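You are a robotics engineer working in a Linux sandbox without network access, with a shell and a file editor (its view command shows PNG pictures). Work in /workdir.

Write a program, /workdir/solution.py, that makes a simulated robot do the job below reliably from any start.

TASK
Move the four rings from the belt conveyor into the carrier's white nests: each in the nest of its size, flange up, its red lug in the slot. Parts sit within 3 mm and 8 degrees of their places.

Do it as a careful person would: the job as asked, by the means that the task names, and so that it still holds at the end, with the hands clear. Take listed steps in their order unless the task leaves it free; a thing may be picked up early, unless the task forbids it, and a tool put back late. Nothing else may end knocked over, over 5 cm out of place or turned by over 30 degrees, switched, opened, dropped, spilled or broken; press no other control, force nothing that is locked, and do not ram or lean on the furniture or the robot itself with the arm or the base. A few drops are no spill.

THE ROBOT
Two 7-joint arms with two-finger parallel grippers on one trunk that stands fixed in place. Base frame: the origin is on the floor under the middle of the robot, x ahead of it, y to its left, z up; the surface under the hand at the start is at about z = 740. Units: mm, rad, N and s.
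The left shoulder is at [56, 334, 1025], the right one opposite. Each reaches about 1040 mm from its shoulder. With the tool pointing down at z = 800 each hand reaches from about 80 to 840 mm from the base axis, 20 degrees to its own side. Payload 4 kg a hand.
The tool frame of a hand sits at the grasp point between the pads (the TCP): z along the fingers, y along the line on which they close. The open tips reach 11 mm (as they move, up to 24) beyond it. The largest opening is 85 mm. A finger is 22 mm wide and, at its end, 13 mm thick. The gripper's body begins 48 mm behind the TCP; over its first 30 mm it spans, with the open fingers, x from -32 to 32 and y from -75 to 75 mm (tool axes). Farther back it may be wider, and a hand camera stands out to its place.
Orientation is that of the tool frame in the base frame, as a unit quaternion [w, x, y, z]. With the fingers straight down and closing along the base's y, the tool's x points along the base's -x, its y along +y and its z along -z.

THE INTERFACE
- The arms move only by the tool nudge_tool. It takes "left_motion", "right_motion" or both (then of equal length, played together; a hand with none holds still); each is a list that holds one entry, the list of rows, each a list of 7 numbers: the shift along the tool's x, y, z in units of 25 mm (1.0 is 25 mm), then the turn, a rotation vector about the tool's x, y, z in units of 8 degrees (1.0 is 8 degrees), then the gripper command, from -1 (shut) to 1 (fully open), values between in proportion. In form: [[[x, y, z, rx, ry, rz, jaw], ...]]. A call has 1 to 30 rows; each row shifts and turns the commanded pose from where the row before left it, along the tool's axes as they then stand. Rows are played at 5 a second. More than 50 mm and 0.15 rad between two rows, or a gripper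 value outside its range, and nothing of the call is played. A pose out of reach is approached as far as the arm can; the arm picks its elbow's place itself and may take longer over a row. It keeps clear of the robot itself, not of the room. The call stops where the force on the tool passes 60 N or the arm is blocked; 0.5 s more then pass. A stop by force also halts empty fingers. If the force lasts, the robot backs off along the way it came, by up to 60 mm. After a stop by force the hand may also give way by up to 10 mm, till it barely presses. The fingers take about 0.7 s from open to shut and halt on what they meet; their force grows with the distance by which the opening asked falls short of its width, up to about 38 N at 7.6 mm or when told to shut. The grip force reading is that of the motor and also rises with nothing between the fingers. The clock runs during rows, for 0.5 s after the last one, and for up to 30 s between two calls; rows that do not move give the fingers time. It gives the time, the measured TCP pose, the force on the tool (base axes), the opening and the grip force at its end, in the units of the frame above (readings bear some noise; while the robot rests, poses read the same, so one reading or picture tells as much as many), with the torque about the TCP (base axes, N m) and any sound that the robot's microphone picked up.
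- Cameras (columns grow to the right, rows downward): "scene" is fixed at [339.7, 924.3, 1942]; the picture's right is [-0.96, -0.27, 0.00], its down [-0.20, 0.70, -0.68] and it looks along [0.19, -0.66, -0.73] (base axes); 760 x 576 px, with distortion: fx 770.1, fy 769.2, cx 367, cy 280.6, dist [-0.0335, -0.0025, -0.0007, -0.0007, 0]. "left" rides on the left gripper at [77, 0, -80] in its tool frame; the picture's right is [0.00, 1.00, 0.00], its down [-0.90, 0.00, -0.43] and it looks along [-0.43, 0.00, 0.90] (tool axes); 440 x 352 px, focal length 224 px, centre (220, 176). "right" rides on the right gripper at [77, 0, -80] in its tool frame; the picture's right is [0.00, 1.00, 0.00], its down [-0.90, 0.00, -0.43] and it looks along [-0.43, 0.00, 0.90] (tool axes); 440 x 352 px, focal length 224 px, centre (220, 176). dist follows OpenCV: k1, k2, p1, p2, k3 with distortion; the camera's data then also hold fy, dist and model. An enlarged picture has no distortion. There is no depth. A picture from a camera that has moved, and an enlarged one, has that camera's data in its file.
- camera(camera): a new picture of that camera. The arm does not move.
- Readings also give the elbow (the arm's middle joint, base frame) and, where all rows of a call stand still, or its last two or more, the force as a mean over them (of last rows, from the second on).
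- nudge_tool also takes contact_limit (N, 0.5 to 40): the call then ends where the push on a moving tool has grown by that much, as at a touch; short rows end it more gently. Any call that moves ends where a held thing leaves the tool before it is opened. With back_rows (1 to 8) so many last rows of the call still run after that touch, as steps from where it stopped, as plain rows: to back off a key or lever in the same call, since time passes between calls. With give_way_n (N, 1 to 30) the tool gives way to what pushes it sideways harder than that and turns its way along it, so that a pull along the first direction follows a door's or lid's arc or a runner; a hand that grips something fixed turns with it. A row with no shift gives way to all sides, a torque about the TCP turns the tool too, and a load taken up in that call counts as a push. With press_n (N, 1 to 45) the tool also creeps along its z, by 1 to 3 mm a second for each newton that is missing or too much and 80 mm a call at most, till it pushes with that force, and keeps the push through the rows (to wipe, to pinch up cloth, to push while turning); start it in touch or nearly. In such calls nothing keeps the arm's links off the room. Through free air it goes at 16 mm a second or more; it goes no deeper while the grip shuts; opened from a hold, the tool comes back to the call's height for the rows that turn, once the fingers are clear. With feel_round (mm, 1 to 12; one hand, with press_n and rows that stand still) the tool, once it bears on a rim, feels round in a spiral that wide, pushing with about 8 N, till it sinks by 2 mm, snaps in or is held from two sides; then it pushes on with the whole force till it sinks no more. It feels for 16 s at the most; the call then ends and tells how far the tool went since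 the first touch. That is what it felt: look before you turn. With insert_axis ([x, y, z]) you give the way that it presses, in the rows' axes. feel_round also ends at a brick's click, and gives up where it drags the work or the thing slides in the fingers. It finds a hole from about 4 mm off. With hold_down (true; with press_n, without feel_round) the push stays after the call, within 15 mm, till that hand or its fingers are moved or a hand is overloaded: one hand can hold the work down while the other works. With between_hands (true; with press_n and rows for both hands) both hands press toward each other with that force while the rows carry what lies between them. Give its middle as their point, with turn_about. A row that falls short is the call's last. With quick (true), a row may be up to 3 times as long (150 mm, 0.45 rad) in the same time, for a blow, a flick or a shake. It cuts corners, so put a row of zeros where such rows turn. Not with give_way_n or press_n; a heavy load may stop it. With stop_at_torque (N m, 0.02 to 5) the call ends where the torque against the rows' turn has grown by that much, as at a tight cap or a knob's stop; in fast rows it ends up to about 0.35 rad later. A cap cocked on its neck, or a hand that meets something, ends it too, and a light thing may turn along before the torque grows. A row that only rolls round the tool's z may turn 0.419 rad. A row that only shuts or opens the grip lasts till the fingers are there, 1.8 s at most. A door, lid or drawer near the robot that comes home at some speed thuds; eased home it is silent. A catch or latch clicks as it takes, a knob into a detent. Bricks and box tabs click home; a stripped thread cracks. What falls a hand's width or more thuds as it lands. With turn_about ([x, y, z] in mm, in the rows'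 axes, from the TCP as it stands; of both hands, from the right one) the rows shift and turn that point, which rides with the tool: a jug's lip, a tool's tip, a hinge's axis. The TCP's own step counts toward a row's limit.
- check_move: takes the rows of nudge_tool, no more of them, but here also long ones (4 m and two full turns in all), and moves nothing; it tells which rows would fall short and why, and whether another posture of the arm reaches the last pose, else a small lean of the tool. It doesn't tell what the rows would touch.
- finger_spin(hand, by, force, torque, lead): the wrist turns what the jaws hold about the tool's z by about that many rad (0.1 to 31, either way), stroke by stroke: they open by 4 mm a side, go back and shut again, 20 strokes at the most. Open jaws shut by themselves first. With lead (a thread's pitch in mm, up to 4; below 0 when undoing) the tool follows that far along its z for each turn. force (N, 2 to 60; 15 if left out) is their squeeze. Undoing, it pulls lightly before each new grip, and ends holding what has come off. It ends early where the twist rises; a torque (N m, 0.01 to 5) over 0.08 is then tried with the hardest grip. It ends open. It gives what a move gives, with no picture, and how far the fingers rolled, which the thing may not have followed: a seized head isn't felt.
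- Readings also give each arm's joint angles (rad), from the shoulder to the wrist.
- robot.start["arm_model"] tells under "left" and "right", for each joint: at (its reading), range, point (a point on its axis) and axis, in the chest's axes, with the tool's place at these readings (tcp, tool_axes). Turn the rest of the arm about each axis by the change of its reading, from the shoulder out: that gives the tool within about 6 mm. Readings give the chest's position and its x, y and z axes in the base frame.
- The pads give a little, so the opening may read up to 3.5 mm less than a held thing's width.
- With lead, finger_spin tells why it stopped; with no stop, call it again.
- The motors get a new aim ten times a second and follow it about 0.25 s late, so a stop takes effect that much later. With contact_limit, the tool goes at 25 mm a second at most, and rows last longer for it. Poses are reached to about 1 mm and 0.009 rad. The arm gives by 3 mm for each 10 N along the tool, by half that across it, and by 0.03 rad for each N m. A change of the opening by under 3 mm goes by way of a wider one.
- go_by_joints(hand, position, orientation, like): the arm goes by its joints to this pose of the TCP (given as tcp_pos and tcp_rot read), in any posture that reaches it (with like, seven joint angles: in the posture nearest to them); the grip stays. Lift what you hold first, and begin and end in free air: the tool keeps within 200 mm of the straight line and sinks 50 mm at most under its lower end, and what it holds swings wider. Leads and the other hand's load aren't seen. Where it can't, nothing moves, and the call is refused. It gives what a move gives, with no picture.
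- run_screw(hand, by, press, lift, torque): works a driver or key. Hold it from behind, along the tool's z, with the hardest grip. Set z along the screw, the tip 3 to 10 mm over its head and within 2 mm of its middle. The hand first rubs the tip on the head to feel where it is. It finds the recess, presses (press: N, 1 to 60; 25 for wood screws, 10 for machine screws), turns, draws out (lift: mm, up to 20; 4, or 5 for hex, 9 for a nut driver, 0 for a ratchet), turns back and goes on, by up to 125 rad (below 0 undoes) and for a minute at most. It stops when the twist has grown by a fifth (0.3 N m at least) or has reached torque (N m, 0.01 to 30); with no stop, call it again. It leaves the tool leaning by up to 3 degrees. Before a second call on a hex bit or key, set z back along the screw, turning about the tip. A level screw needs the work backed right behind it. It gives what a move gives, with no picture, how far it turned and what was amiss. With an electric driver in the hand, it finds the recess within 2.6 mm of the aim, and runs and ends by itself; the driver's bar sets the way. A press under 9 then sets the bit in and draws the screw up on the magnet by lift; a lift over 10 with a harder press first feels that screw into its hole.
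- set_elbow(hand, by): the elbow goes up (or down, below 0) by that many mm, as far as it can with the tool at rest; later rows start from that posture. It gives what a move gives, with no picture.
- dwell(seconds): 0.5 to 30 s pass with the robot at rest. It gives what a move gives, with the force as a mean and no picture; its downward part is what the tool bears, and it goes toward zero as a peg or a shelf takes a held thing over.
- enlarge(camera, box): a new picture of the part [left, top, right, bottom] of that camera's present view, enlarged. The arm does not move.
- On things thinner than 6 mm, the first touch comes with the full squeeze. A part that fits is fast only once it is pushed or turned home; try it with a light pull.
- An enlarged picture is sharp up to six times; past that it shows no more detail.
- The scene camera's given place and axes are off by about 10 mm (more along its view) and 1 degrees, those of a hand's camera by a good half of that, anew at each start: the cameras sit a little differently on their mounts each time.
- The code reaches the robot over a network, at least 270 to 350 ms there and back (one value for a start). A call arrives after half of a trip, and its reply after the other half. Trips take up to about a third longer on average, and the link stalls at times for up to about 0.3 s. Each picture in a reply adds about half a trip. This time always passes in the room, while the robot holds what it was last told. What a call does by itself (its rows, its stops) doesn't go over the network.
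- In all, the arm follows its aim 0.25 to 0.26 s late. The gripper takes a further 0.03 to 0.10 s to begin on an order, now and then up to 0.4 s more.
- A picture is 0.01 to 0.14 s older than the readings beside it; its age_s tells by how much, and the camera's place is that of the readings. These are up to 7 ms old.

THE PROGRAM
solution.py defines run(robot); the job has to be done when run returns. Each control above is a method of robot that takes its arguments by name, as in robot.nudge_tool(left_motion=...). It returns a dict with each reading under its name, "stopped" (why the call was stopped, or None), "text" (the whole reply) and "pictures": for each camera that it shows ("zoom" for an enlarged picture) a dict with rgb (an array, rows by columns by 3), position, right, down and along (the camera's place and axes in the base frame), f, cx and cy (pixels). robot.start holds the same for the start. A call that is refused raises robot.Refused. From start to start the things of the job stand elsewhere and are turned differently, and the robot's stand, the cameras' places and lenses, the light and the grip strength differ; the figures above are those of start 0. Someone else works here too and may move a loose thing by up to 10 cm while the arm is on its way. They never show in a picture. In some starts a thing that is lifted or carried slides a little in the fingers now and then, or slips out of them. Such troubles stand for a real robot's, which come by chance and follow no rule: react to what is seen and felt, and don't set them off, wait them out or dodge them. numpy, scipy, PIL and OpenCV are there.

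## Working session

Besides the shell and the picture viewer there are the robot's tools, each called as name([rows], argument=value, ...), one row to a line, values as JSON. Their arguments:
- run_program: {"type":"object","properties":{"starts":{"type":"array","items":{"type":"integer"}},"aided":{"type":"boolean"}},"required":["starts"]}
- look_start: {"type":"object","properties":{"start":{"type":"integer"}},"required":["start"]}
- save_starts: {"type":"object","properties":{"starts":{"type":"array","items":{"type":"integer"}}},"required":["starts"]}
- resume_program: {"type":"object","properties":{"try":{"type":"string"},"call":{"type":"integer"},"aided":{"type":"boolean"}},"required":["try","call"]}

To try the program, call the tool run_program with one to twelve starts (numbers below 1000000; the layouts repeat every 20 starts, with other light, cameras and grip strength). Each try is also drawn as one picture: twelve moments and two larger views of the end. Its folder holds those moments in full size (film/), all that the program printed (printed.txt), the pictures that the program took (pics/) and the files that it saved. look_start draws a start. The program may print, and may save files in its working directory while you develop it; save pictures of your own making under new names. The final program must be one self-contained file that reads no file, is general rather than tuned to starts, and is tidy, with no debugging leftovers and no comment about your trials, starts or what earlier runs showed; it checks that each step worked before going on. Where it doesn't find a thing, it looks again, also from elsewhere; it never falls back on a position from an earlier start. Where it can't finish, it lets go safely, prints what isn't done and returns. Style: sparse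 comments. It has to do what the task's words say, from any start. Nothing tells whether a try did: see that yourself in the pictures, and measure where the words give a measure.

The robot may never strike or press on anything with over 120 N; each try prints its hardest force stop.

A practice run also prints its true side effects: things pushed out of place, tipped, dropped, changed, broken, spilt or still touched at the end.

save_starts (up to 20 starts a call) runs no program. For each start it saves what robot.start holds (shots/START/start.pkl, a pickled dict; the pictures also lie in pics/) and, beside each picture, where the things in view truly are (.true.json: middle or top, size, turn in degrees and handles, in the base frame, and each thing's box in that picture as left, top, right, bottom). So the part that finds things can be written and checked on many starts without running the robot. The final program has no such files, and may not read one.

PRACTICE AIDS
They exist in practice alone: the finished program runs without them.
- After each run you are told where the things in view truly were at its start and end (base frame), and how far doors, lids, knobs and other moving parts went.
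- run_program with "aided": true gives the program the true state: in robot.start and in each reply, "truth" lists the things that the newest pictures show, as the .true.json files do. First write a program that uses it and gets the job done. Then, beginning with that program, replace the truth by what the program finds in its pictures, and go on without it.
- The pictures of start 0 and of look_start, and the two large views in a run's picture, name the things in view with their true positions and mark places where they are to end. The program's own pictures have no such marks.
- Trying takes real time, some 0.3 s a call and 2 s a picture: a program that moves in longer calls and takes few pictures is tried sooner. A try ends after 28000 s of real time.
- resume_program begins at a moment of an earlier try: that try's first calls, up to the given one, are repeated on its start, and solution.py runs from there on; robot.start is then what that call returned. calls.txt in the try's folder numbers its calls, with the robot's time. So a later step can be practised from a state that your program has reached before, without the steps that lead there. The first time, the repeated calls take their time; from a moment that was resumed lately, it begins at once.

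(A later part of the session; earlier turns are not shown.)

View /tmp/m0.png

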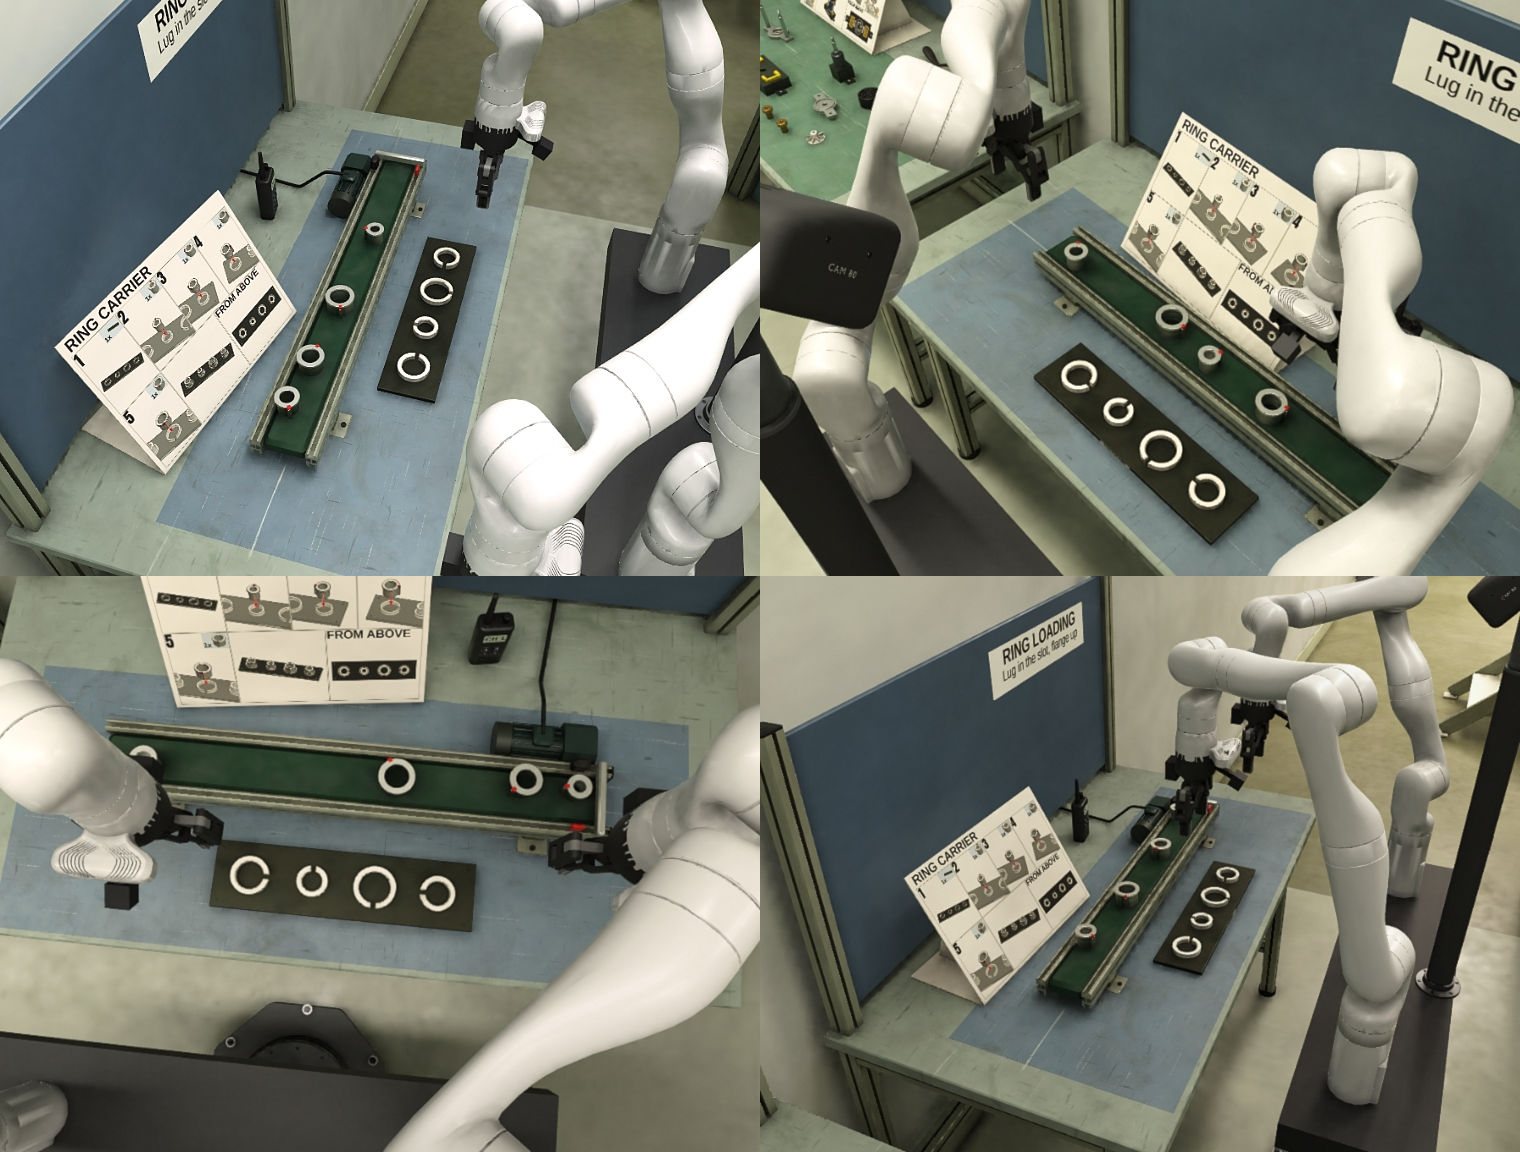

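View /tmp/m1.png

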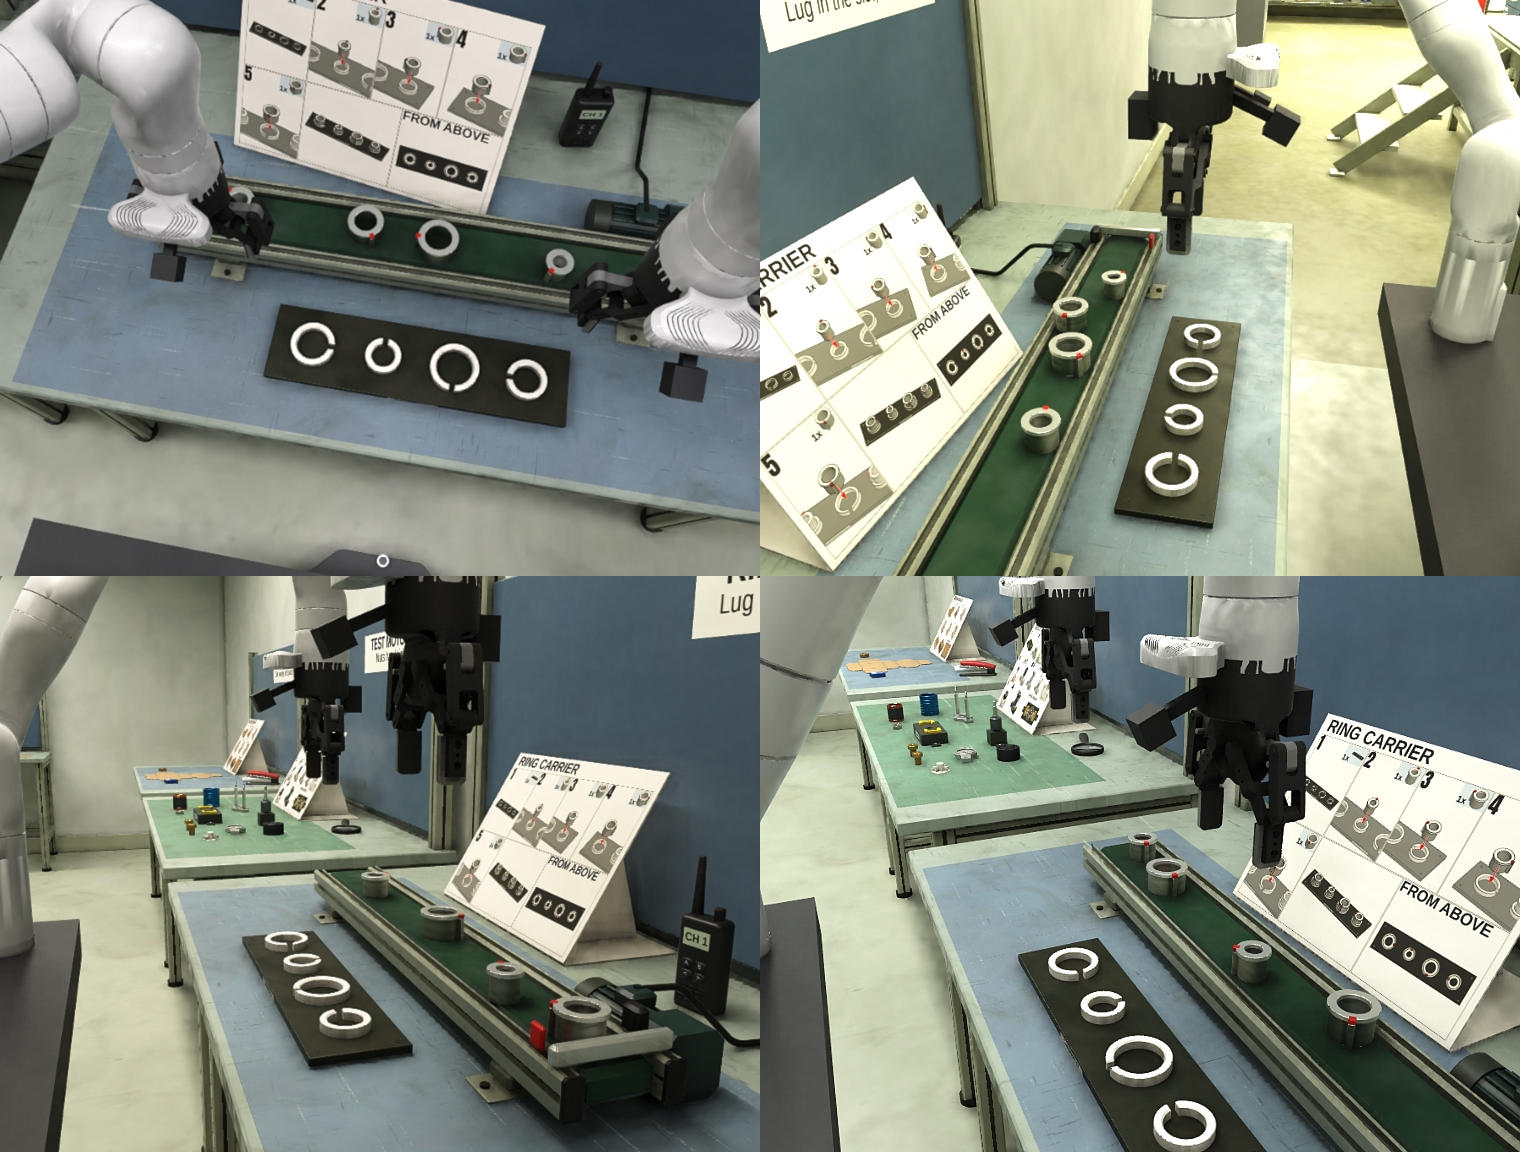

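View /tmp/m2.png

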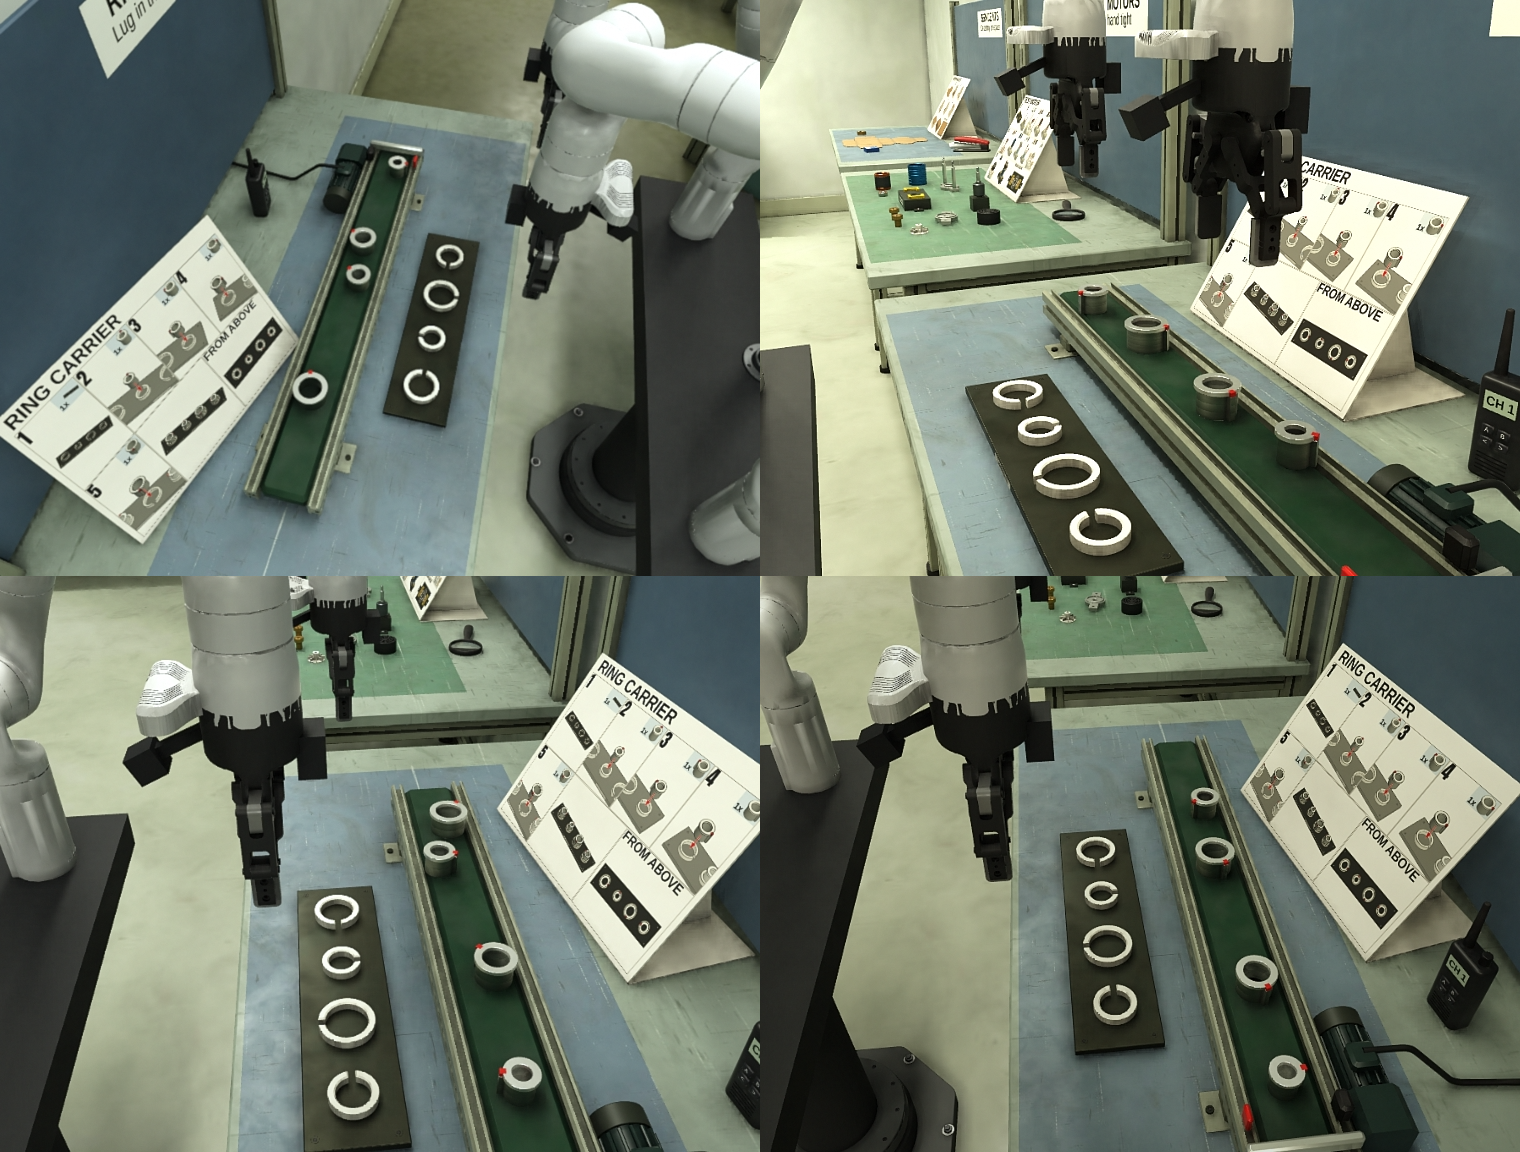

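```bash
cd /workdir; cat > solution.py <<'EOF'
import numpy as np, json
def run(robot):
    s = robot.start
    print(s.keys())
    print(json.dumps(s.get('arm_model'), default=lambda o: np.asarray(o).tolist()))
    print(s.get('truth'))
    for i in range(6):
        r = robot.dwell(seconds=3)
        r = robot.camera(camera='scene')
        print(r['time'], [(t['name'], t['centre'], t['yaw']) for t in r.get('truth', [])])
    print(r['text'])
    r = robot.enlarge(camera='scene', box=[230,0,550,215])
    print({k:v for k,v in r['pictures']['zoom'].items() if k!='rgb'}, r['pictures']['zoom']['rgb'].shape)
    r = robot.enlarge(camera='scene', box=[260,290,420,410])
    r = robot.enlarge(camera='scene', box=[420,310,580,430])
    r = robot.enlarge(camera='right', box=[150,100,300,220])
    print({k:v for k,v in r['pictures']['zoom'].items() if k!='rgb'}, r['pictures']['zoom']['rgb'].shape)
    r = robot.nudge_tool(right_motion=[[[0,0,0.2,0,0,0,1]]])
    print(r['text']); print(r.keys(), r['pictures'].keys())
    for i in range(3):
        r = robot.dwell(seconds=15)
        r = robot.camera(camera='scene')
        print(r['time'], [(t['name'], t['centre'], t['yaw']) for t in r.get('truth', [])])
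EOF
```

```text
(no output)
```

run_program(starts=[4], aided=true)

```text
start 4: the program crashed; ended at 4 s after 2 calls; force stops 0; side effects: none; picture: runs/002_start4/film.png
truly, at the start (base frame, mm): smallest lugged ring middle [604.0, -167.0, 817.0], turned 145.0 degrees; small lugged ring middle [624.0, 288.0, 817.0], turned 52.0 degrees; large lugged ring middle [620.0, 103.0, 817.0], turned -150.0 degrees; largest lugged ring middle [613.0, 2.0, 817.0], turned 93.0 degrees; nest carrier middle [455.0, 0.0, 751.0], turned -90.0 degrees; leaflet middle [831.0, 125.0, 873.0], turned -100.0 degrees
truly, at the end (base frame, mm): smallest lugged ring middle [604.0, -167.0, 817.0], turned 145.0 degrees; small lugged ring middle [624.0, 288.0, 817.0], turned 52.0 degrees; large lugged ring middle [620.0, 103.0, 817.0], turned -150.0 degrees; largest lugged ring middle [613.0, 2.0, 817.0], turned 93.0 degrees; nest carrier middle [455.0, 0.0, 751.0], turned -90.0 degrees; leaflet middle [831.0, 125.0, 873.0], turned -100.0 degrees
, [392.0, 298.7, 314.0], [480.7, 253.7, 277.4], [480.6, 253.6, 109.9]], "axis": [[0.0, 0.0, -1.0], [-0.3263, 0.9453, 0.0], [0.3935, 0.1359, 0.9092], [0.3378, 0.8985, -0.2805], [0.8375, -0.4229, -0.346], [0.4508, 0.8926, 0.0002], [0.0002, 0.0001, -1.0]], "slides": [false, false, false, false, false, false, false], "tcp": [480.6, 253.6, -32.1], "tool_axes": [[-1.0, 0.0001, -0.0002], [0.0001, 1.0, 0.0001], [0.0002, 0.0001, -1.0]]}, "right": {"at": [-0.36792, 0.31765, -1.01142, 1.51617, 0.26965, 1.4556, 2.48954], "range": [[-3.05433, 3.05433], [-2.19911, 2.19911], [-3.05433, 3.05433], [0.03491, 2.53073], [-3.05433, 3.05433], [-2.04204, 2.04204], [-3.05433, 3.05433]], "point": [[60.0, -330.0, -128.4], [58.1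, -335.0, 0.0], [117.1, -364.6, 199.9], [174.8, -383.2, 401.4], [335.9, -252.6, 379.4], [419.5, -188.6, 367.4], [419.5, -188.3, 199.9]], "axis": [[0.0, 0.0, 1.0], [0.3596, 0.9331, 0.0], [-0.2914, 0.1123, -0.95], [-0.5605, 0.7847, 0.2647], [-0.7899, -0.6026, 0.1135], [-0.6065, 0.7951, 0.0001], [-0.0011, -0.0009, 1.0]], "slides": [false, false, false, false, false, false, false], "tcp": [419.7, -188.2, 57.9], "tool_axes": [[-1.0, 0.0003, -0.0011], [0.0003, 1.0, 0.0009], [0.0011, 0.0009, -1.0]]}}
[{'name': 'smallest lugged ring', 'centre': [604.0, -167.0, 817.0], 'size': [41.0, 38.0, 34.0], 'yaw': 145.0, 'tilt': 0, 'foot_top_z': [800.0, 834.0]}, {'name': 'small lugged ring', 'centre': [624.0, 288.0, 817.0], 'size': [47.0, 44.0, 34.0], 'yaw': 52.0, 'tilt': 0, 'foot_top_z': [800.0, 834.0]}, {'name': 'large lugged ring', 'centre': [620.0, 103.0, 817.0], 'size': [53.0, 50.0, 34.0], 'yaw': -150.0, 'tilt': 0, 'foot_top_z': [800.0, 834.0]}, {'name': 'largest lugged ring', 'centre': [613.0, 2.0, 817.0], 'size': [59.0, 56.0, 34.0], 'yaw': 93.0, 'tilt': 0, 'foot_top_z': [800.0, 834.0]}, {'name': 'nest carrier', 'centre': [455.0, 0.0, 751.0], 'size': [420.0, 110.0, 23.0], 'yaw': -90.0, 'tilt': 0, 'foot_top_z': [740.0, 763.0]}, {'name': 'leaflet', 'centre': [831.0, 125.0, 873.0], 'size': [420.0, 193.0, 265.0], 'yaw': -100.0, 'tilt': 0, 'foot_top_z': [740.0, 1005.0]}]
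Traceback (most recent call last):
  File "solution.py", line 10, in run
    print(r['time'], [(t['name'], t['centre'], t['yaw']) for t in r.get('truth', [])])
          ~^^^^^^^^
KeyError: 'time'
```

```bash
cd /workdir; cat > solution.py <<'EOF'
import numpy as np, json
def run(robot):
    s = robot.start
    print(s.keys())
    for i in range(4):
        r0 = robot.dwell(seconds=3)
        r = robot.camera(camera='scene')
        print(r0['time'], [(t['centre'], t['yaw']) for t in r.get('truth', [])])
    print(r['text'], r.keys())
    r = robot.enlarge(camera='scene', box=[230,0,550,215])
    print({k:v for k,v in r['pictures']['zoom'].items() if k!='rgb'}, r['pictures']['zoom']['rgb'].shape)
    r = robot.enlarge(camera='scene', box=[260,290,420,410])
    r = robot.enlarge(camera='scene', box=[420,310,580,430])
    r = robot.enlarge(camera='right', box=[150,100,300,220])
    print({k:v for k,v in r['pictures']['zoom'].items() if k!='rgb'}, r['pictures']['zoom']['rgb'].shape)
    r = robot.nudge_tool(right_motion=[[[0,0,0.2,0,0,0,1]]])
    print(r['text']); print(r.keys(), r['pictures'].keys())
    for i in range(3):
        r0 = robot.dwell(seconds=15)
        r = robot.camera(camera='scene')
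        print(r0['time'], [(t['centre'], t['yaw']) for t in r.get('truth', [])])
EOF
```

```text
(no output)
```

run_program(starts=[4], aided=true)

```text
start 4: the program ran to its end; ended at 69 s after 19 calls; force stops 0; side effects: none; picture: runs/003_start4/film.png
truly, at the start (base frame, mm): smallest lugged ring middle [604.0, -167.0, 817.0], turned 145.0 degrees; small lugged ring middle [624.0, 288.0, 817.0], turned 52.0 degrees; large lugged ring middle [620.0, 103.0, 817.0], turned -150.0 degrees; largest lugged ring middle [613.0, 2.0, 817.0], turned 93.0 degrees; nest carrier middle [455.0, 0.0, 751.0], turned -90.0 degrees; leaflet middle [831.0, 125.0, 873.0], turned -100.0 degrees
truly, at the end (base frame, mm): smallest lugged ring middle [604.0, -167.0, 817.0], turned 145.0 degrees; small lugged ring middle [624.0, 288.0, 817.0], turned 52.0 degrees; large lugged ring middle [620.0, 103.0, 817.0], turned -150.0 degrees; largest lugged ring middle [613.0, 2.0, 817.0], turned 93.0 degrees; nest carrier middle [455.0, 0.0, 751.0], turned -90.0 degrees; leaflet middle [831.0, 125.0, 873.0], turned -100.0 degrees
17.0], 52.0), ([620.0, 103.0, 817.0], -150.0), ([613.0, 2.0, 817.0], 93.0), ([455.0, 0.0, 751.0], -90.0), ([831.0, 125.0, 873.0], -100.0)]
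taken dict_keys(['stopped', 'text', 'taken', 'truth', 'pictures'])
{'position': array([ 154.6,   20.2, 1690.7]), 'right': array([ 0.1848, -0.9828,  0.    ]), 'down': array([-0.9027, -0.1698, -0.3954]), 'along': array([ 0.3886,  0.0731, -0.9185]), 'f': 1635.6, 'cx': 324.7, 'cy': 698.4, 'age_s': 0.068} (575, 760, 3)
{'position': array([ 342. , -189.5, 1162.6]), 'right': array([ 0.0017,  1.    , -0.0011]), 'down': array([ 0.9023, -0.0011,  0.431 ]), 'along': array([ 0.431 , -0.0017, -0.9023]), 'f': 658.3, 'cx': 205.3, 'cy': 222.9, 'age_s': 0.041} (352, 440, 3)
time: 20.0
left_tcp_pos: [481.2, 254.0, 992.6]
left_tcp_rot: [0.001, 0.0, 1.0, -0.001]
left_contact_force: [-0.4, 0.5, 0.4]
left_moment: [-0.01, -0.02, -0.01]
left_width: 85.4
left_gripper_force: 0.1
left_joint angles: [-0.332, 0.429, -0.74, 1.613, 0.304, 1.216, 2.674]
left_elbow: [222.1, 394.6, 1407.9]
right_tcp_pos: [419.5, -190.5, 1078.2]
right_tcp_rot: [0.0, 0.0, 1.0, 0.001]
right_contact_force: [0.8, 0.3, 0.5]
right_moment: [0.0, -0.03, 0.01]
right_width: 85.0
right_gripper_force: 0.1
right_joint angles: [-0.37, 0.321, -1.011, 1.531, 0.272, 1.44, 2.489]
right_elbow: [176.2, -380.9, 1424.1]
right joints allow a turn about the tool's z of: [5.76, -1.396]
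chest position: [-0.4, -0.1, 1024.8]
chest axes: [[1.0, 0.0, 0.0], [0.0, 1.0, 0.0], [0.0, 0.0, 1.0]]
dict_keys(['stopped', 'text', 'time', 'left_tcp_pos', 'left_tcp_rot', 'left_contact_force', 'left_moment', 'left_width', 'left_gripper_force', 'left_joint angles', 'left_elbow', 'right_tcp_pos', 'right_tcp_rot', 'right_contact_force', 'right_moment', 'right_width', 'right_gripper_force', 'right_joint angles', 'right_elbow', "right joints allow a turn about the tool's z of", 'chest position', 'chest axes', 'truth', 'pictures']) dict_keys([])
35.8 [([604.0, -167.0, 817.0], 145.0), ([624.0, 288.0, 817.0], 52.0), ([620.0, 103.0, 817.0], -150.0), ([613.0, 2.0, 817.0], 93.0), ([455.0, 0.0, 751.0], -90.0), ([831.0, 125.0, 873.0], -100.0)]
52.1 [([604.0, -167.0, 817.0], 145.0), ([624.0, 288.0, 817.0], 52.0), ([620.0, 103.0, 817.0], -150.0), ([613.0, 2.0, 817.0], 93.0), ([455.0, 0.0, 751.0], -90.0), ([831.0, 125.0, 873.0], -100.0)]
68.4 [([604.0, -167.0, 817.0], 145.0), ([624.0, 288.0, 817.0], 52.0), ([620.0, 103.0, 817.0], -150.0), ([613.0, 2.0, 817.0], 93.0), ([455.0, 0.0, 751.0], -90.0), ([831.0, 125.0, 873.0], -100.0)]
```

```bash
cd /workdir; ls -R runs/003_start4; cat runs/003_start4/calls.txt
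```

```text
runs/003_start4:
calls.txt
film
film.png
pics
printed.txt
solution.py

runs/003_start4/film:
00_0s.png
01_4s.png
02_8s.png
03_13s.png
04_17s.png
05_36s.png
06_36s.png
07_52s.png
08_52s.png
09_69s.png
10_69s.png
11_69s.png

runs/003_start4/pics:
000_left.json
000_left.png
000_right.json
000_right.png
000_scene.json
000_scene.png
002_scene.json
002_scene.png
004_scene.json
004_scene.png
006_scene.json
006_scene.png
008_scene.json
008_scene.png
009_zoom.json
009_zoom.png
010_zoom.json
010_zoom.png
011_zoom.json
011_zoom.png
012_zoom.json
012_zoom.png
016_scene.json
016_scene.png
019_scene.json
019_scene.png
022_scene.json
022_scene.png
1 3.7 s dwell
2 4.0 s camera
3 8.0 s dwell
4 8.3 s camera
5 12.3 s dwell
6 12.6 s camera
7 16.6 s dwell
8 16.9 s camera
9 17.4 s enlarge
10 17.9 s enlarge
11 18.3 s enlarge
12 18.8 s enlarge
13 20.0 s nudge_tool
14 35.8 s dwell
15 36.1 s camera
16 52.1 s dwell
17 52.4 s camera
18 68.4 s dwell
19 68.7 s camera
```

View /workdir/runs/003_start4/pics/009_zoom.png

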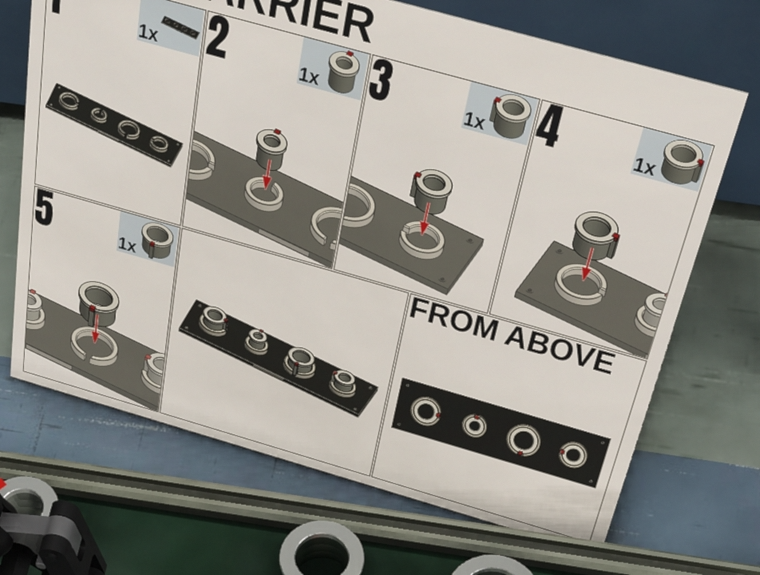

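View /workdir/runs/003_start4/pics/010_zoom.png

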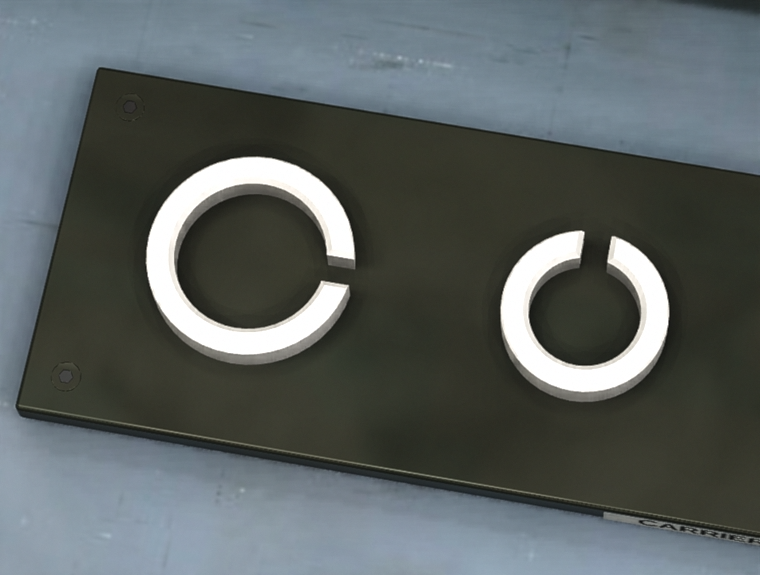

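View /workdir/runs/003_start4/film.png

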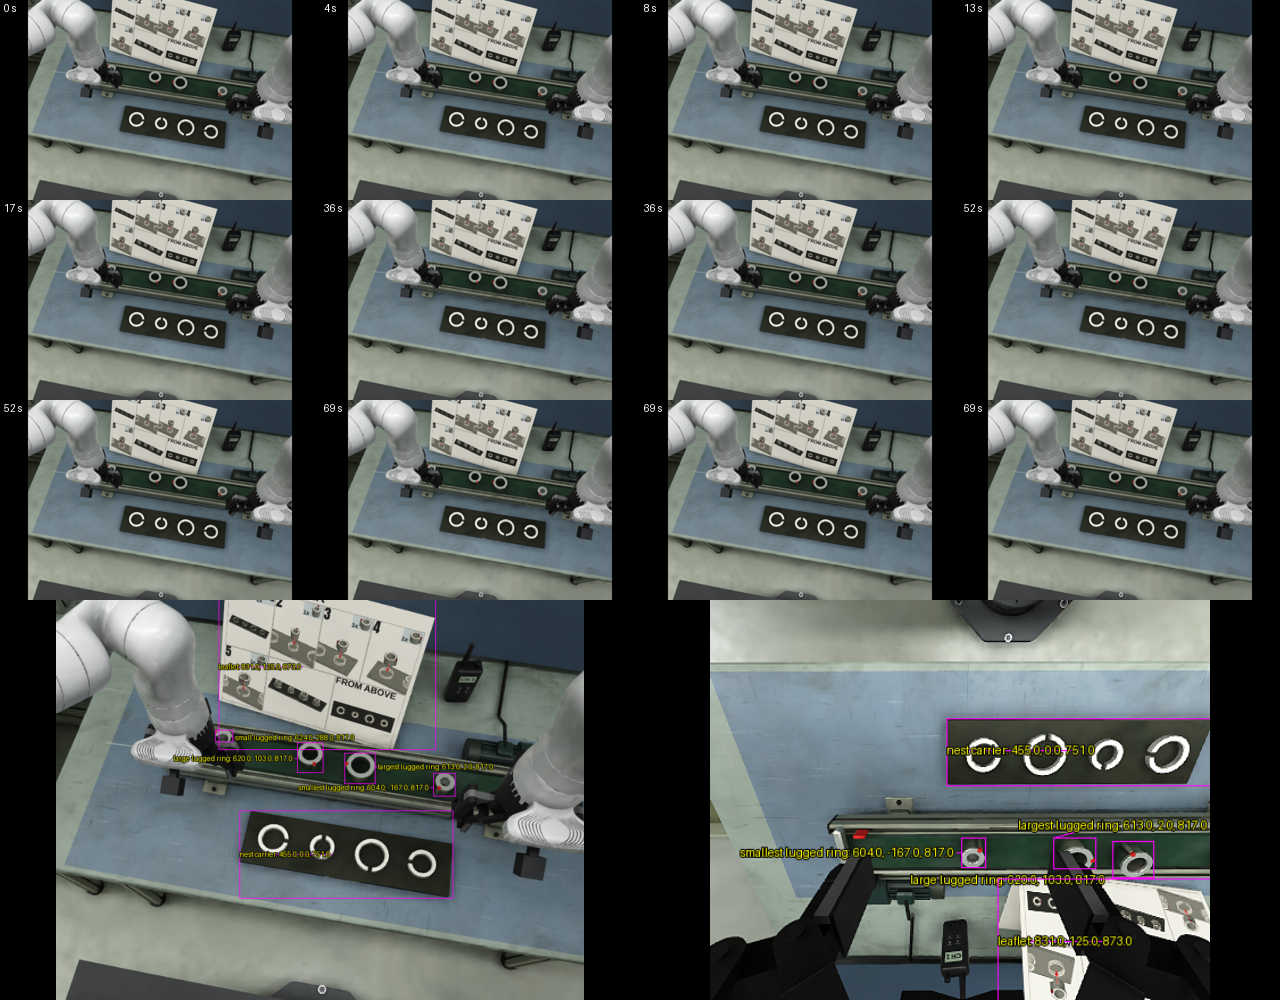

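```bash
cd /workdir; python3 - <<'EOF'
import pickle, json, numpy as np
np.set_printoptions(precision=2, suppress=True, linewidth=200)
d=pickle.load(open('shots/4/start.pkl','rb')); print('arm_model' in d)
print(open('runs/002_start4/printed.txt').read()[:2500])
for s in range(8):
    d=pickle.load(open(f'shots/{s}/start.pkl','rb'))
    for h in ('left','right'):
        p=d['pictures'][h]
        print(s,h,p['position']-d[h+'_tcp_pos'], p['f'], p['right']*1000, p['along']*1000, d[h+'_tcp_rot'])
for s in range(20):
    T={}
    for c in ('scene','left','right'):
        for t in json.load(open(f'shots/{s}/pics/000_{c}.true.json'))['things']: T[t['name']]=t
    c=T['nest carrier']['centre']
    out=[]
    for n,dy in (('smallest',50),('small',-150),('large',150),('largest',-50)):
        r=T[n+' lugged ring']['centre']
        o=[]
        for sy in (335,-335):
            o.append((int(np.hypot(r[0]-58,r[1]-sy)), int(np.hypot(c[0]-58,c[1]+dy-sy))))
        out.append(min(o,key=max))
    print(s,out)
EOF
```

```text
False
dict_keys(['stopped', 'text', 'time', 'left_tcp_pos', 'left_tcp_rot', 'left_contact_force', 'left_moment', 'left_width', 'left_gripper_force', 'left_joint angles', 'left_elbow', 'right_tcp_pos', 'right_tcp_rot', 'right_contact_force', 'right_moment', 'right_width', 'right_gripper_force', 'right_joint angles', 'right_elbow', 'chest position', 'chest axes', 'truth', 'pictures', 'arm_model'])
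{"left": {"at": [-0.33249, 0.42935, -0.73915, 1.61321, 0.30369, 1.21737, 2.67402], "range": [[-3.05433, 3.05433], [-2.19911, 2.19911], [-3.05433, 3.05433], [0.03491, 2.53073], [-3.05433, 3.05433], [-2.04204, 2.04204], [-3.05433, 3.05433]], "point": [[60.0, 330.0, -128.4], [58.2, 335.1, 0.0], [139.0, 369.7, 191.3], [219.6, 392.5, 384.3], [392.0, 298.7, 314.0], [480.7, 253.7, 277.4], [480.6, 253.6, 109.9]], "axis": [[0.0, 0.0, -1.0], [-0.3263, 0.9453, 0.0], [0.3935, 0.1359, 0.9092], [0.3378, 0.8985, -0.2805], [0.8375, -0.4229, -0.346], [0.4508, 0.8926, 0.0002], [0.0002, 0.0001, -1.0]], "slides": [false, false, false, false, false, false, false], "tcp": [480.6, 253.6, -32.1], "tool_axes": [[-1.0, 0.0001, -0.0002], [0.0001, 1.0, 0.0001], [0.0002, 0.0001, -1.0]]}, "right": {"at": [-0.36792, 0.31765, -1.01142, 1.51617, 0.26965, 1.4556, 2.48954], "range": [[-3.05433, 3.05433], [-2.19911, 2.19911], [-3.05433, 3.05433], [0.03491, 2.53073], [-3.05433, 3.05433], [-2.04204, 2.04204], [-3.05433, 3.05433]], "point": [[60.0, -330.0, -128.4], [58.1, -335.0, 0.0], [117.1, -364.6, 199.9], [174.8, -383.2, 401.4], [335.9, -252.6, 379.4], [419.5, -188.6, 367.4], [419.5, -188.3, 199.9]], "axis": [[0.0, 0.0, 1.0], [0.3596, 0.9331, 0.0], [-0.2914, 0.1123, -0.95], [-0.5605, 0.7847, 0.2647], [-0.7899, -0.6026, 0.1135], [-0.6065, 0.7951, 0.0001], [-0.0011, -0.0009, 1.0]], "slides": [false, false, false, false, false, false, false], "tcp": [419.7, -188.2, 57.9], "tool_axes": [[-1.0, 0.0003, -0.0011], [0.0003, 1.0, 0.0009], [0.0011, 0.0009, -1.0]]}}
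[{'name': 'smallest lugged ring', 'centre': [604.0, -167.0, 817.0], 'size': [41.0, 38.0, 34.0], 'yaw': 145.0, 'tilt': 0, 'foot_top_z': [800.0, 834.0]}, {'name': 'small lugged ring', 'centre': [624.0, 288.0, 817.0], 'size': [47.0, 44.0, 34.0], 'yaw': 52.0, 'tilt': 0, 'foot_top_z': [800.0, 834.0]}, {'name': 'large lugged ring', 'centre': [620.0, 103.0, 817.0], 'size': [53.0, 50.0, 34.0], 'yaw': -150.0, 'tilt': 0, 'foot_top_z': [800.0, 834.0]}, {'name': 'largest lugged ring', 'centre': [613.0, 2.0, 817.0], 'size': [59.0, 56.0, 34.0], 'yaw': 93.0, 'tilt': 0,
0 left [-77.2   0.8  80.4] 224.4 [   1.2 1000.     1. ] [ 431.7    0.4 -902. ] [0.0, 0.0, 1.0, 0.0]
0 right [-77.3  -1.   79.9] 224.4 [   0.6 1000.     0.4] [ 429.7    0.2 -903. ] [0.0, 0.0, 1.0, 0.0]
1 left [-76.9  -0.3  79.6] 224.4 [  -0.2 1000.     0.1] [ 429.9    0.2 -902.8] [0.0, -0.001, 1.0, -0.001]
1 right [-77.4  -1.6  80.4] 224.4 [  -0.3 1000.     0.6] [ 432.7    0.7 -901.5] [0.001, -0.001, 1.0, 0.0]
2 left [-76.4  -0.7  80.1] 224.4 [  -0.8 1000.    -0.4] [ 428.8   -0.1 -903.5] [0.0, -0.001, 1.0, 0.0]
2 right [-77.5  -0.8  80.8] 224.4 [  -2.2 1000.    -0.2] [ 430.2    0.7 -902.7] [0.001, 0.0, 1.0, 0.0]
3 left [-76.4   0.4  79.4] 224.4 [   0.1 1000.     0.1] [ 430.3    0.  -902.7] [0.0, 0.0, 1.0, -0.001]
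3 right [-79.2   0.3  79.9] 224.4 [  -1.5 1000.     1.4] [ 430.2    1.9 -902.8] [0.0, 0.0, 1.0, 0.0]
4 left [-78.1  -1.5  79.4] 224.4 [  -0.2 1000.    -0.5] [ 432.3   -0.3 -901.8] [0.001, 0.0, 1.0, -0.001]
4 right [-79.2  -2.   79.7] 224.4 [   1.7 1000.    -1.1] [ 431.1   -1.7 -902.3] [0.001, 0.0, 1.0, 0.001]
5 left [-77.6  -1.2  81.3] 224.4 [   0.3 1000.    -0.9] [ 428.8   -1.  -903.4] [0.001, -0.001, 1.0, 0.0]
5 right [-77.5  -1.1  81.8] 224.4 [   0.5 1000.     0.7] [ 430.5    0.4 -902.5] [0.0, 0.0, 1.0, 0.0]
6 left [-78.9  -1.2  79. ] 224.4 [  -1.3 1000.    -0.5] [ 430.2    0.1 -902.7] [-0.001, 0.0, 1.0, -0.001]
6 right [-76.4   0.6  81.5] 224.4 [   1.  1000.    -1.5] [ 431.    -1.8 -902.3] [0.002, 0.0, 1.0, 0.0]
7 left [-76.5   0.   80.7] 224.4 [  -1.2 1000.    -0.3] [ 430.8    0.2 -902.4] [-0.001, -0.001, 1.0, 0.0]
7 right [-77.5  -1.4  81.1] 224.4 [  -2.9 1000.     1.7] [ 431.7    2.8 -902.1] [0.0, -0.001, 1.0, 0.001]
0 [(610, 530), (638, 736), (652, 530), (687, 483)]
1 [(556, 393), (506, 518), (625, 357), (531, 449)]
2 [(582, 488), (559, 706), (574, 553), (585, 437)]
3 [(583, 519), (588, 666), (585, 588), (628, 588)]
4 [(571, 553), (567, 626), (608, 437), (647, 553)]
5 [(549, 519), (581, 666), (616, 588), (631, 461)]
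6 [(560, 588), (557, 588), (557, 666), (642, 519)]
7 [(607, 519), (572, 666), (593, 588), (580, 588)]
8 [(647, 660), (713, 660), (726, 730), (669, 599)]
9 [(556, 518), (498, 596), (583, 596), (552, 518)]
10 [(623, 589), (614, 659), (688, 659), (626, 589)]
11 [(667, 572), (719, 767), (666, 628), (717, 530)]
12 [(582, 488), (584, 706), (584, 553), (629, 437)]
13 [(531, 518), (526, 596), (554, 596), (570, 518)]
14 [(574, 519), (558, 666), (589, 588), (627, 461)]
15 [(495, 482), (563, 637), (531, 556), (602, 419)]
16 [(616, 558), (635, 697), (674, 623), (676, 623)]
17 [(609, 553), (552, 626), (651, 437), (596, 553)]
18 [(519, 482), (559, 637), (580, 556), (594, 556)]
19 [(510, 556), (501, 556), (553, 637), (576, 482)]
```

```bash
cd /workdir; cat > solution.py <<'EOF'
import numpy as np, pickle
from scipy.spatial.transform import Rotation as Rot
np.set_printoptions(precision=2, suppress=True, linewidth=200)
LOG=[]
def Rq(q): return Rot.from_quat([q[1],q[2],q[3],q[0]]).as_matrix()
def down(yaw):
    c,s=np.cos(yaw),np.sin(yaw)
    return np.array([[c,s,0],[s,-c,0],[0,0,-1.]])
class H:
    def __init__(s,robot,h):
        s.r=robot;s.h=h;s.p=np.array(robot.start[h+'_tcp_pos']);s.R=Rq(robot.start[h+'_tcp_rot']);s.jaw=1
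    def go(s,p,R=None,jaw=None,step=35,extra=0,**kw):
        R=s.R if R is None else R
        p=np.array(p,float)
        if jaw is not None: s.jaw=jaw
        w=Rot.from_matrix(s.R.T@R).as_rotvec()
        n=int(max(1,np.ceil(np.linalg.norm(p-s.p)/step),np.ceil(np.linalg.norm(w)/0.13)))
        rows=[];Rc=s.R
        for i in range(n):
            rows.append(list(Rc.T@(p-s.p)/n/25)+list(w/n/np.radians(8))+[s.jaw])
            Rc=Rc@Rot.from_rotvec(w/n).as_matrix()
        rows+=[[0,0,0,0,0,0,s.jaw]]*extra
        r=s.r.nudge_tool(**{s.h+'_motion':[[[float(v) for v in x] for x in rows]]},**kw)
        s.p=p;s.R=R;s.last=r
        print('go',p,'read',np.array(r[s.h+'_tcp_pos'])-p,np.degrees(Rot.from_matrix(Rq(r[s.h+'_tcp_rot'])@R.T).as_rotvec()),r[s.h+'_contact_force'],r[s.h+'_width'],r[s.h+'_gripper_force'],r['stopped'],r['time'],r[s.h+'_joint angles'])
        LOG.append(('go',p,R,r))
        return r
    def pic(s,tag):
        r=s.r.camera(camera=s.h);P=r['pictures'][s.h];s.P=P
        print('  pic',tag,P['position']-(s.p+s.R@[77,0,-80]))
        LOG.append(('pic',tag,s.p,s.R,r));return P
    def zoom(s,X,rad,tag):
        P=s.P;d=np.array(X)-P['position'];z=d@P['along']
        u=P['cx']+P['f']*(d@P['right'])/z;v=P['cy']+P['f']*(d@P['down'])/z;h=P['f']*rad/z
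        r=s.r.enlarge(camera=s.h,box=[int(max(0,u-1.25*h)),int(max(0,v-h)),int(min(440,u+1.25*h)),int(min(352,v+h))])
        LOG.append(('zoom',tag,s.p,s.R,r))
def run(robot):
    LOG.append(('start',robot.start))
    T={t['name']:t for t in robot.start['truth']}
    h=H(robot,'right')
    c=np.array(T['nest carrier']['centre'])
    nest=lambda dy: np.array([c[0],c[1]+dy,763])
    try:
        h.go([455,-50,900],down(np.pi));h.pic('n0')
        h.zoom(nest(-50),45,'largest');h.zoom(nest(50),45,'smallest');h.zoom(nest(-150),45,'small')
        for yaw in (180,120,240):
            h.go([455,-50,830],down(np.radians(yaw)));h.pic('n')
            h.zoom(nest(-50),45,'largest');h.zoom(nest(50),45,'smallest')
        h.go([455,-50,900],down(np.pi))
        t=T['smallest lugged ring'];r=np.array(t['centre']);r[2]=834
        h.go(r+[0,0,70],down(np.pi));h.pic('r');h.zoom(r,45,'ring')
        h.go(r+[0,0,30],down(np.radians(t['yaw'])));h.pic('r');h.zoom(r,45,'ring')
        h.go(r+[0,0,30],jaw=0.3,extra=3);h.pic('r')
        h.go(r+[0,0,2],step=10);h.pic('r');h.zoom(r,45,'ring')
        h.go(r+[0,0,2],jaw=-1,extra=3);h.pic('r');h.zoom(r,45,'ring')
        s=robot.camera(camera='scene')['pictures']['scene']
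        robot.enlarge(camera='scene',box=[490,200,630,310])
        h.go(r+[0,0,40],step=10);h.pic('r');h.zoom(r+[0,0,30],45,'ring')
        h.go(nest(50)+[0,0,110],down(np.radians(90)))
        h.go(nest(50)+[0,0,50],down(np.radians(0)));h.pic('r');h.zoom(nest(50)+[0,0,25],55,'ring')
        print(h.last['text'])
    finally:
        pickle.dump(LOG,open('log.pkl','wb'))
EOF
```

```text
(no output)
```

run_program(starts=[4], aided=true)

```text
start 4: the program ran to its end; ended at 43 s after 41 calls; force stops 0; side effects: rl smallest is still touched; picture: runs/004_start4/film.png
truly, at the start (base frame, mm): smallest lugged ring middle [604.0, -167.0, 817.0], turned 145.0 degrees; small lugged ring middle [624.0, 288.0, 817.0], turned 52.0 degrees; large lugged ring middle [620.0, 103.0, 817.0], turned -150.0 degrees; largest lugged ring middle [613.0, 2.0, 817.0], turned 93.0 degrees; nest carrier middle [455.0, 0.0, 751.0], turned -90.0 degrees; leaflet middle [831.0, 125.0, 873.0], turned -100.0 degrees
truly, at the end (base frame, mm): smallest lugged ring middle [452.0, 48.0, 794.0], turned -1.0 degrees; small lugged ring middle [624.0, 288.0, 817.0], turned 52.0 degrees; large lugged ring middle [620.0, 103.0, 817.0], turned -150.0 degrees; largest lugged ring middle [613.0, 2.0, 817.0], turned 93.0 degrees; nest carrier middle [455.0, 0.0, 751.0], turned -90.0 degrees; leaflet middle [831.0, 125.0, 873.0], turned -100.0 degrees
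0.9 ]
go [455. -50. 830.] read [-1.5 -0.3  0.1] [-0.16  0.04  0.  ] [0.1, 1.0, -0.6] 85.0 0.2 None 14.9 [0.058, 0.906, -0.986, 1.66, 0.85, 1.065, 2.875]
  pic n [-1.4  -1.02  1.  ]
go [455. -50. 900.] read [-2.1 -1.3  0.6] [-0.23  0.11  0.11] [-0.4, -0.9, -0.2] 85.0 0.1 None 19.0 [0.133, 0.702, -0.813, 1.583, 0.555, 1.107, 2.056]
go [ 604. -167.  904.] read [-1.3 -3.5  0.8] [0.   0.34 0.23] [0.4, -0.3, -0.8] 85.0 0.2 None 21.0 [-0.089, 0.859, -0.787, 1.239, 0.593, 1.279, 2.459]
  pic r [-3.5 -3.9  2.5]
go [ 604. -167.  864.] read [-0.6 -1.7 -0.5] [-0.07  0.14  0.09] [0.8, -0.5, -0.3] 85.0 0.0 None 23.9 [-0.024, 0.864, -0.621, 1.293, 0.508, 1.143, 1.892]
  pic r [-0.53 -1.67 -0.6 ]
go [ 604. -167.  864.] read [-0.6 -1.2 -0.9] [-0.11  0.03  0.09] [-0.1, 0.2, -0.3] 55.4 0.0 None 26.7 [-0.023, 0.866, -0.621, 1.292, 0.508, 1.145, 1.892]
  pic r [-0.63 -1.77 -0.4 ]
go [ 604. -167.  836.] read [-2.5 -2.9 -0.5] [-0.18  0.18  0.09] [-0.8, -0.5, -0.2] 55.4 0.1 None 28.6 [-0.023, 0.894, -0.606, 1.33, 0.527, 1.084, 1.876]
  pic r [-3.03 -3.27  0.2 ]
go [ 604. -167.  836.] read [-2.3 -2.8 -0.4] [-0.11  0.03  0.09] [-0.1, -0.9, 0.3] 37.7 34.6 None 31.5 [-0.023, 0.894, -0.606, 1.33, 0.527, 1.082, 1.876]
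  pic r [-2.83 -3.07  0.4 ]
go [ 604. -167.  874.] read [-3.3 -0.7 -1.3] [-0.07  0.14  0.09] [-0.9, 0.9, -0.1] 37.7 34.6 None 35.0 [-0.026, 0.85, -0.627, 1.288, 0.499, 1.162, 1.899]
  pic r [-2.53 -2.47 -0.9 ]
go [455.  50. 873.] read [ 0.2 -2.9 -0.1] [-0.08 -0.08 -0.16] [0.1, -0.1, 0.7] 37.7 35.1 None 38.4 [0.557, 0.75, -0.375, 1.381, 0.293, 1.065, 0.588]
go [455.  50. 813.] read [-2.7 -2.3 -0.4] [0.   0.23 0.23] [0.8, 0.5, -1.0] 37.7 34.4 None 41.8 [0.785, 0.796, 0.04, 1.449, -0.04, 0.901, -0.73]
  pic r [-2.3 -1.   0.4]
time: 41.8
left_tcp_pos: [481.3, 254.0, 992.6]
left_tcp_rot: [0.001, 0.0, 1.0, -0.001]
left_contact_force: [0.2, -0.1, 0.1]
left_moment: [0.0, 0.02, 0.0]
left_width: 85.4
left_gripper_force: 0.0
left_joint angles: [-0.332, 0.429, -0.74, 1.613, 0.304, 1.218, 2.674]
left_elbow: [219.2, 390.4, 1411.9]
right_tcp_pos: [452.3, 47.7, 812.6]
right_tcp_rot: [0.0, 1.0, 0.002, -0.002]
right_contact_force: [0.8, 0.5, -1.0]
right_moment: [0.01, 0.05, 0.0]
right_width: 37.7
right_gripper_force: 34.4
right_joint angles: [0.785, 0.796, 0.04, 1.449, -0.04, 0.901, -0.73]
right_elbow: [276.3, -120.0, 1319.9]
right joints allow a turn about the tool's z of: [2.967, -4.538]
chest position: [-0.4, -0.1, 1024.8]
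chest axes: [[1.0, 0.0, 0.0], [0.0, 1.0, 0.0], [0.0, 0.0, 1.0]]
```

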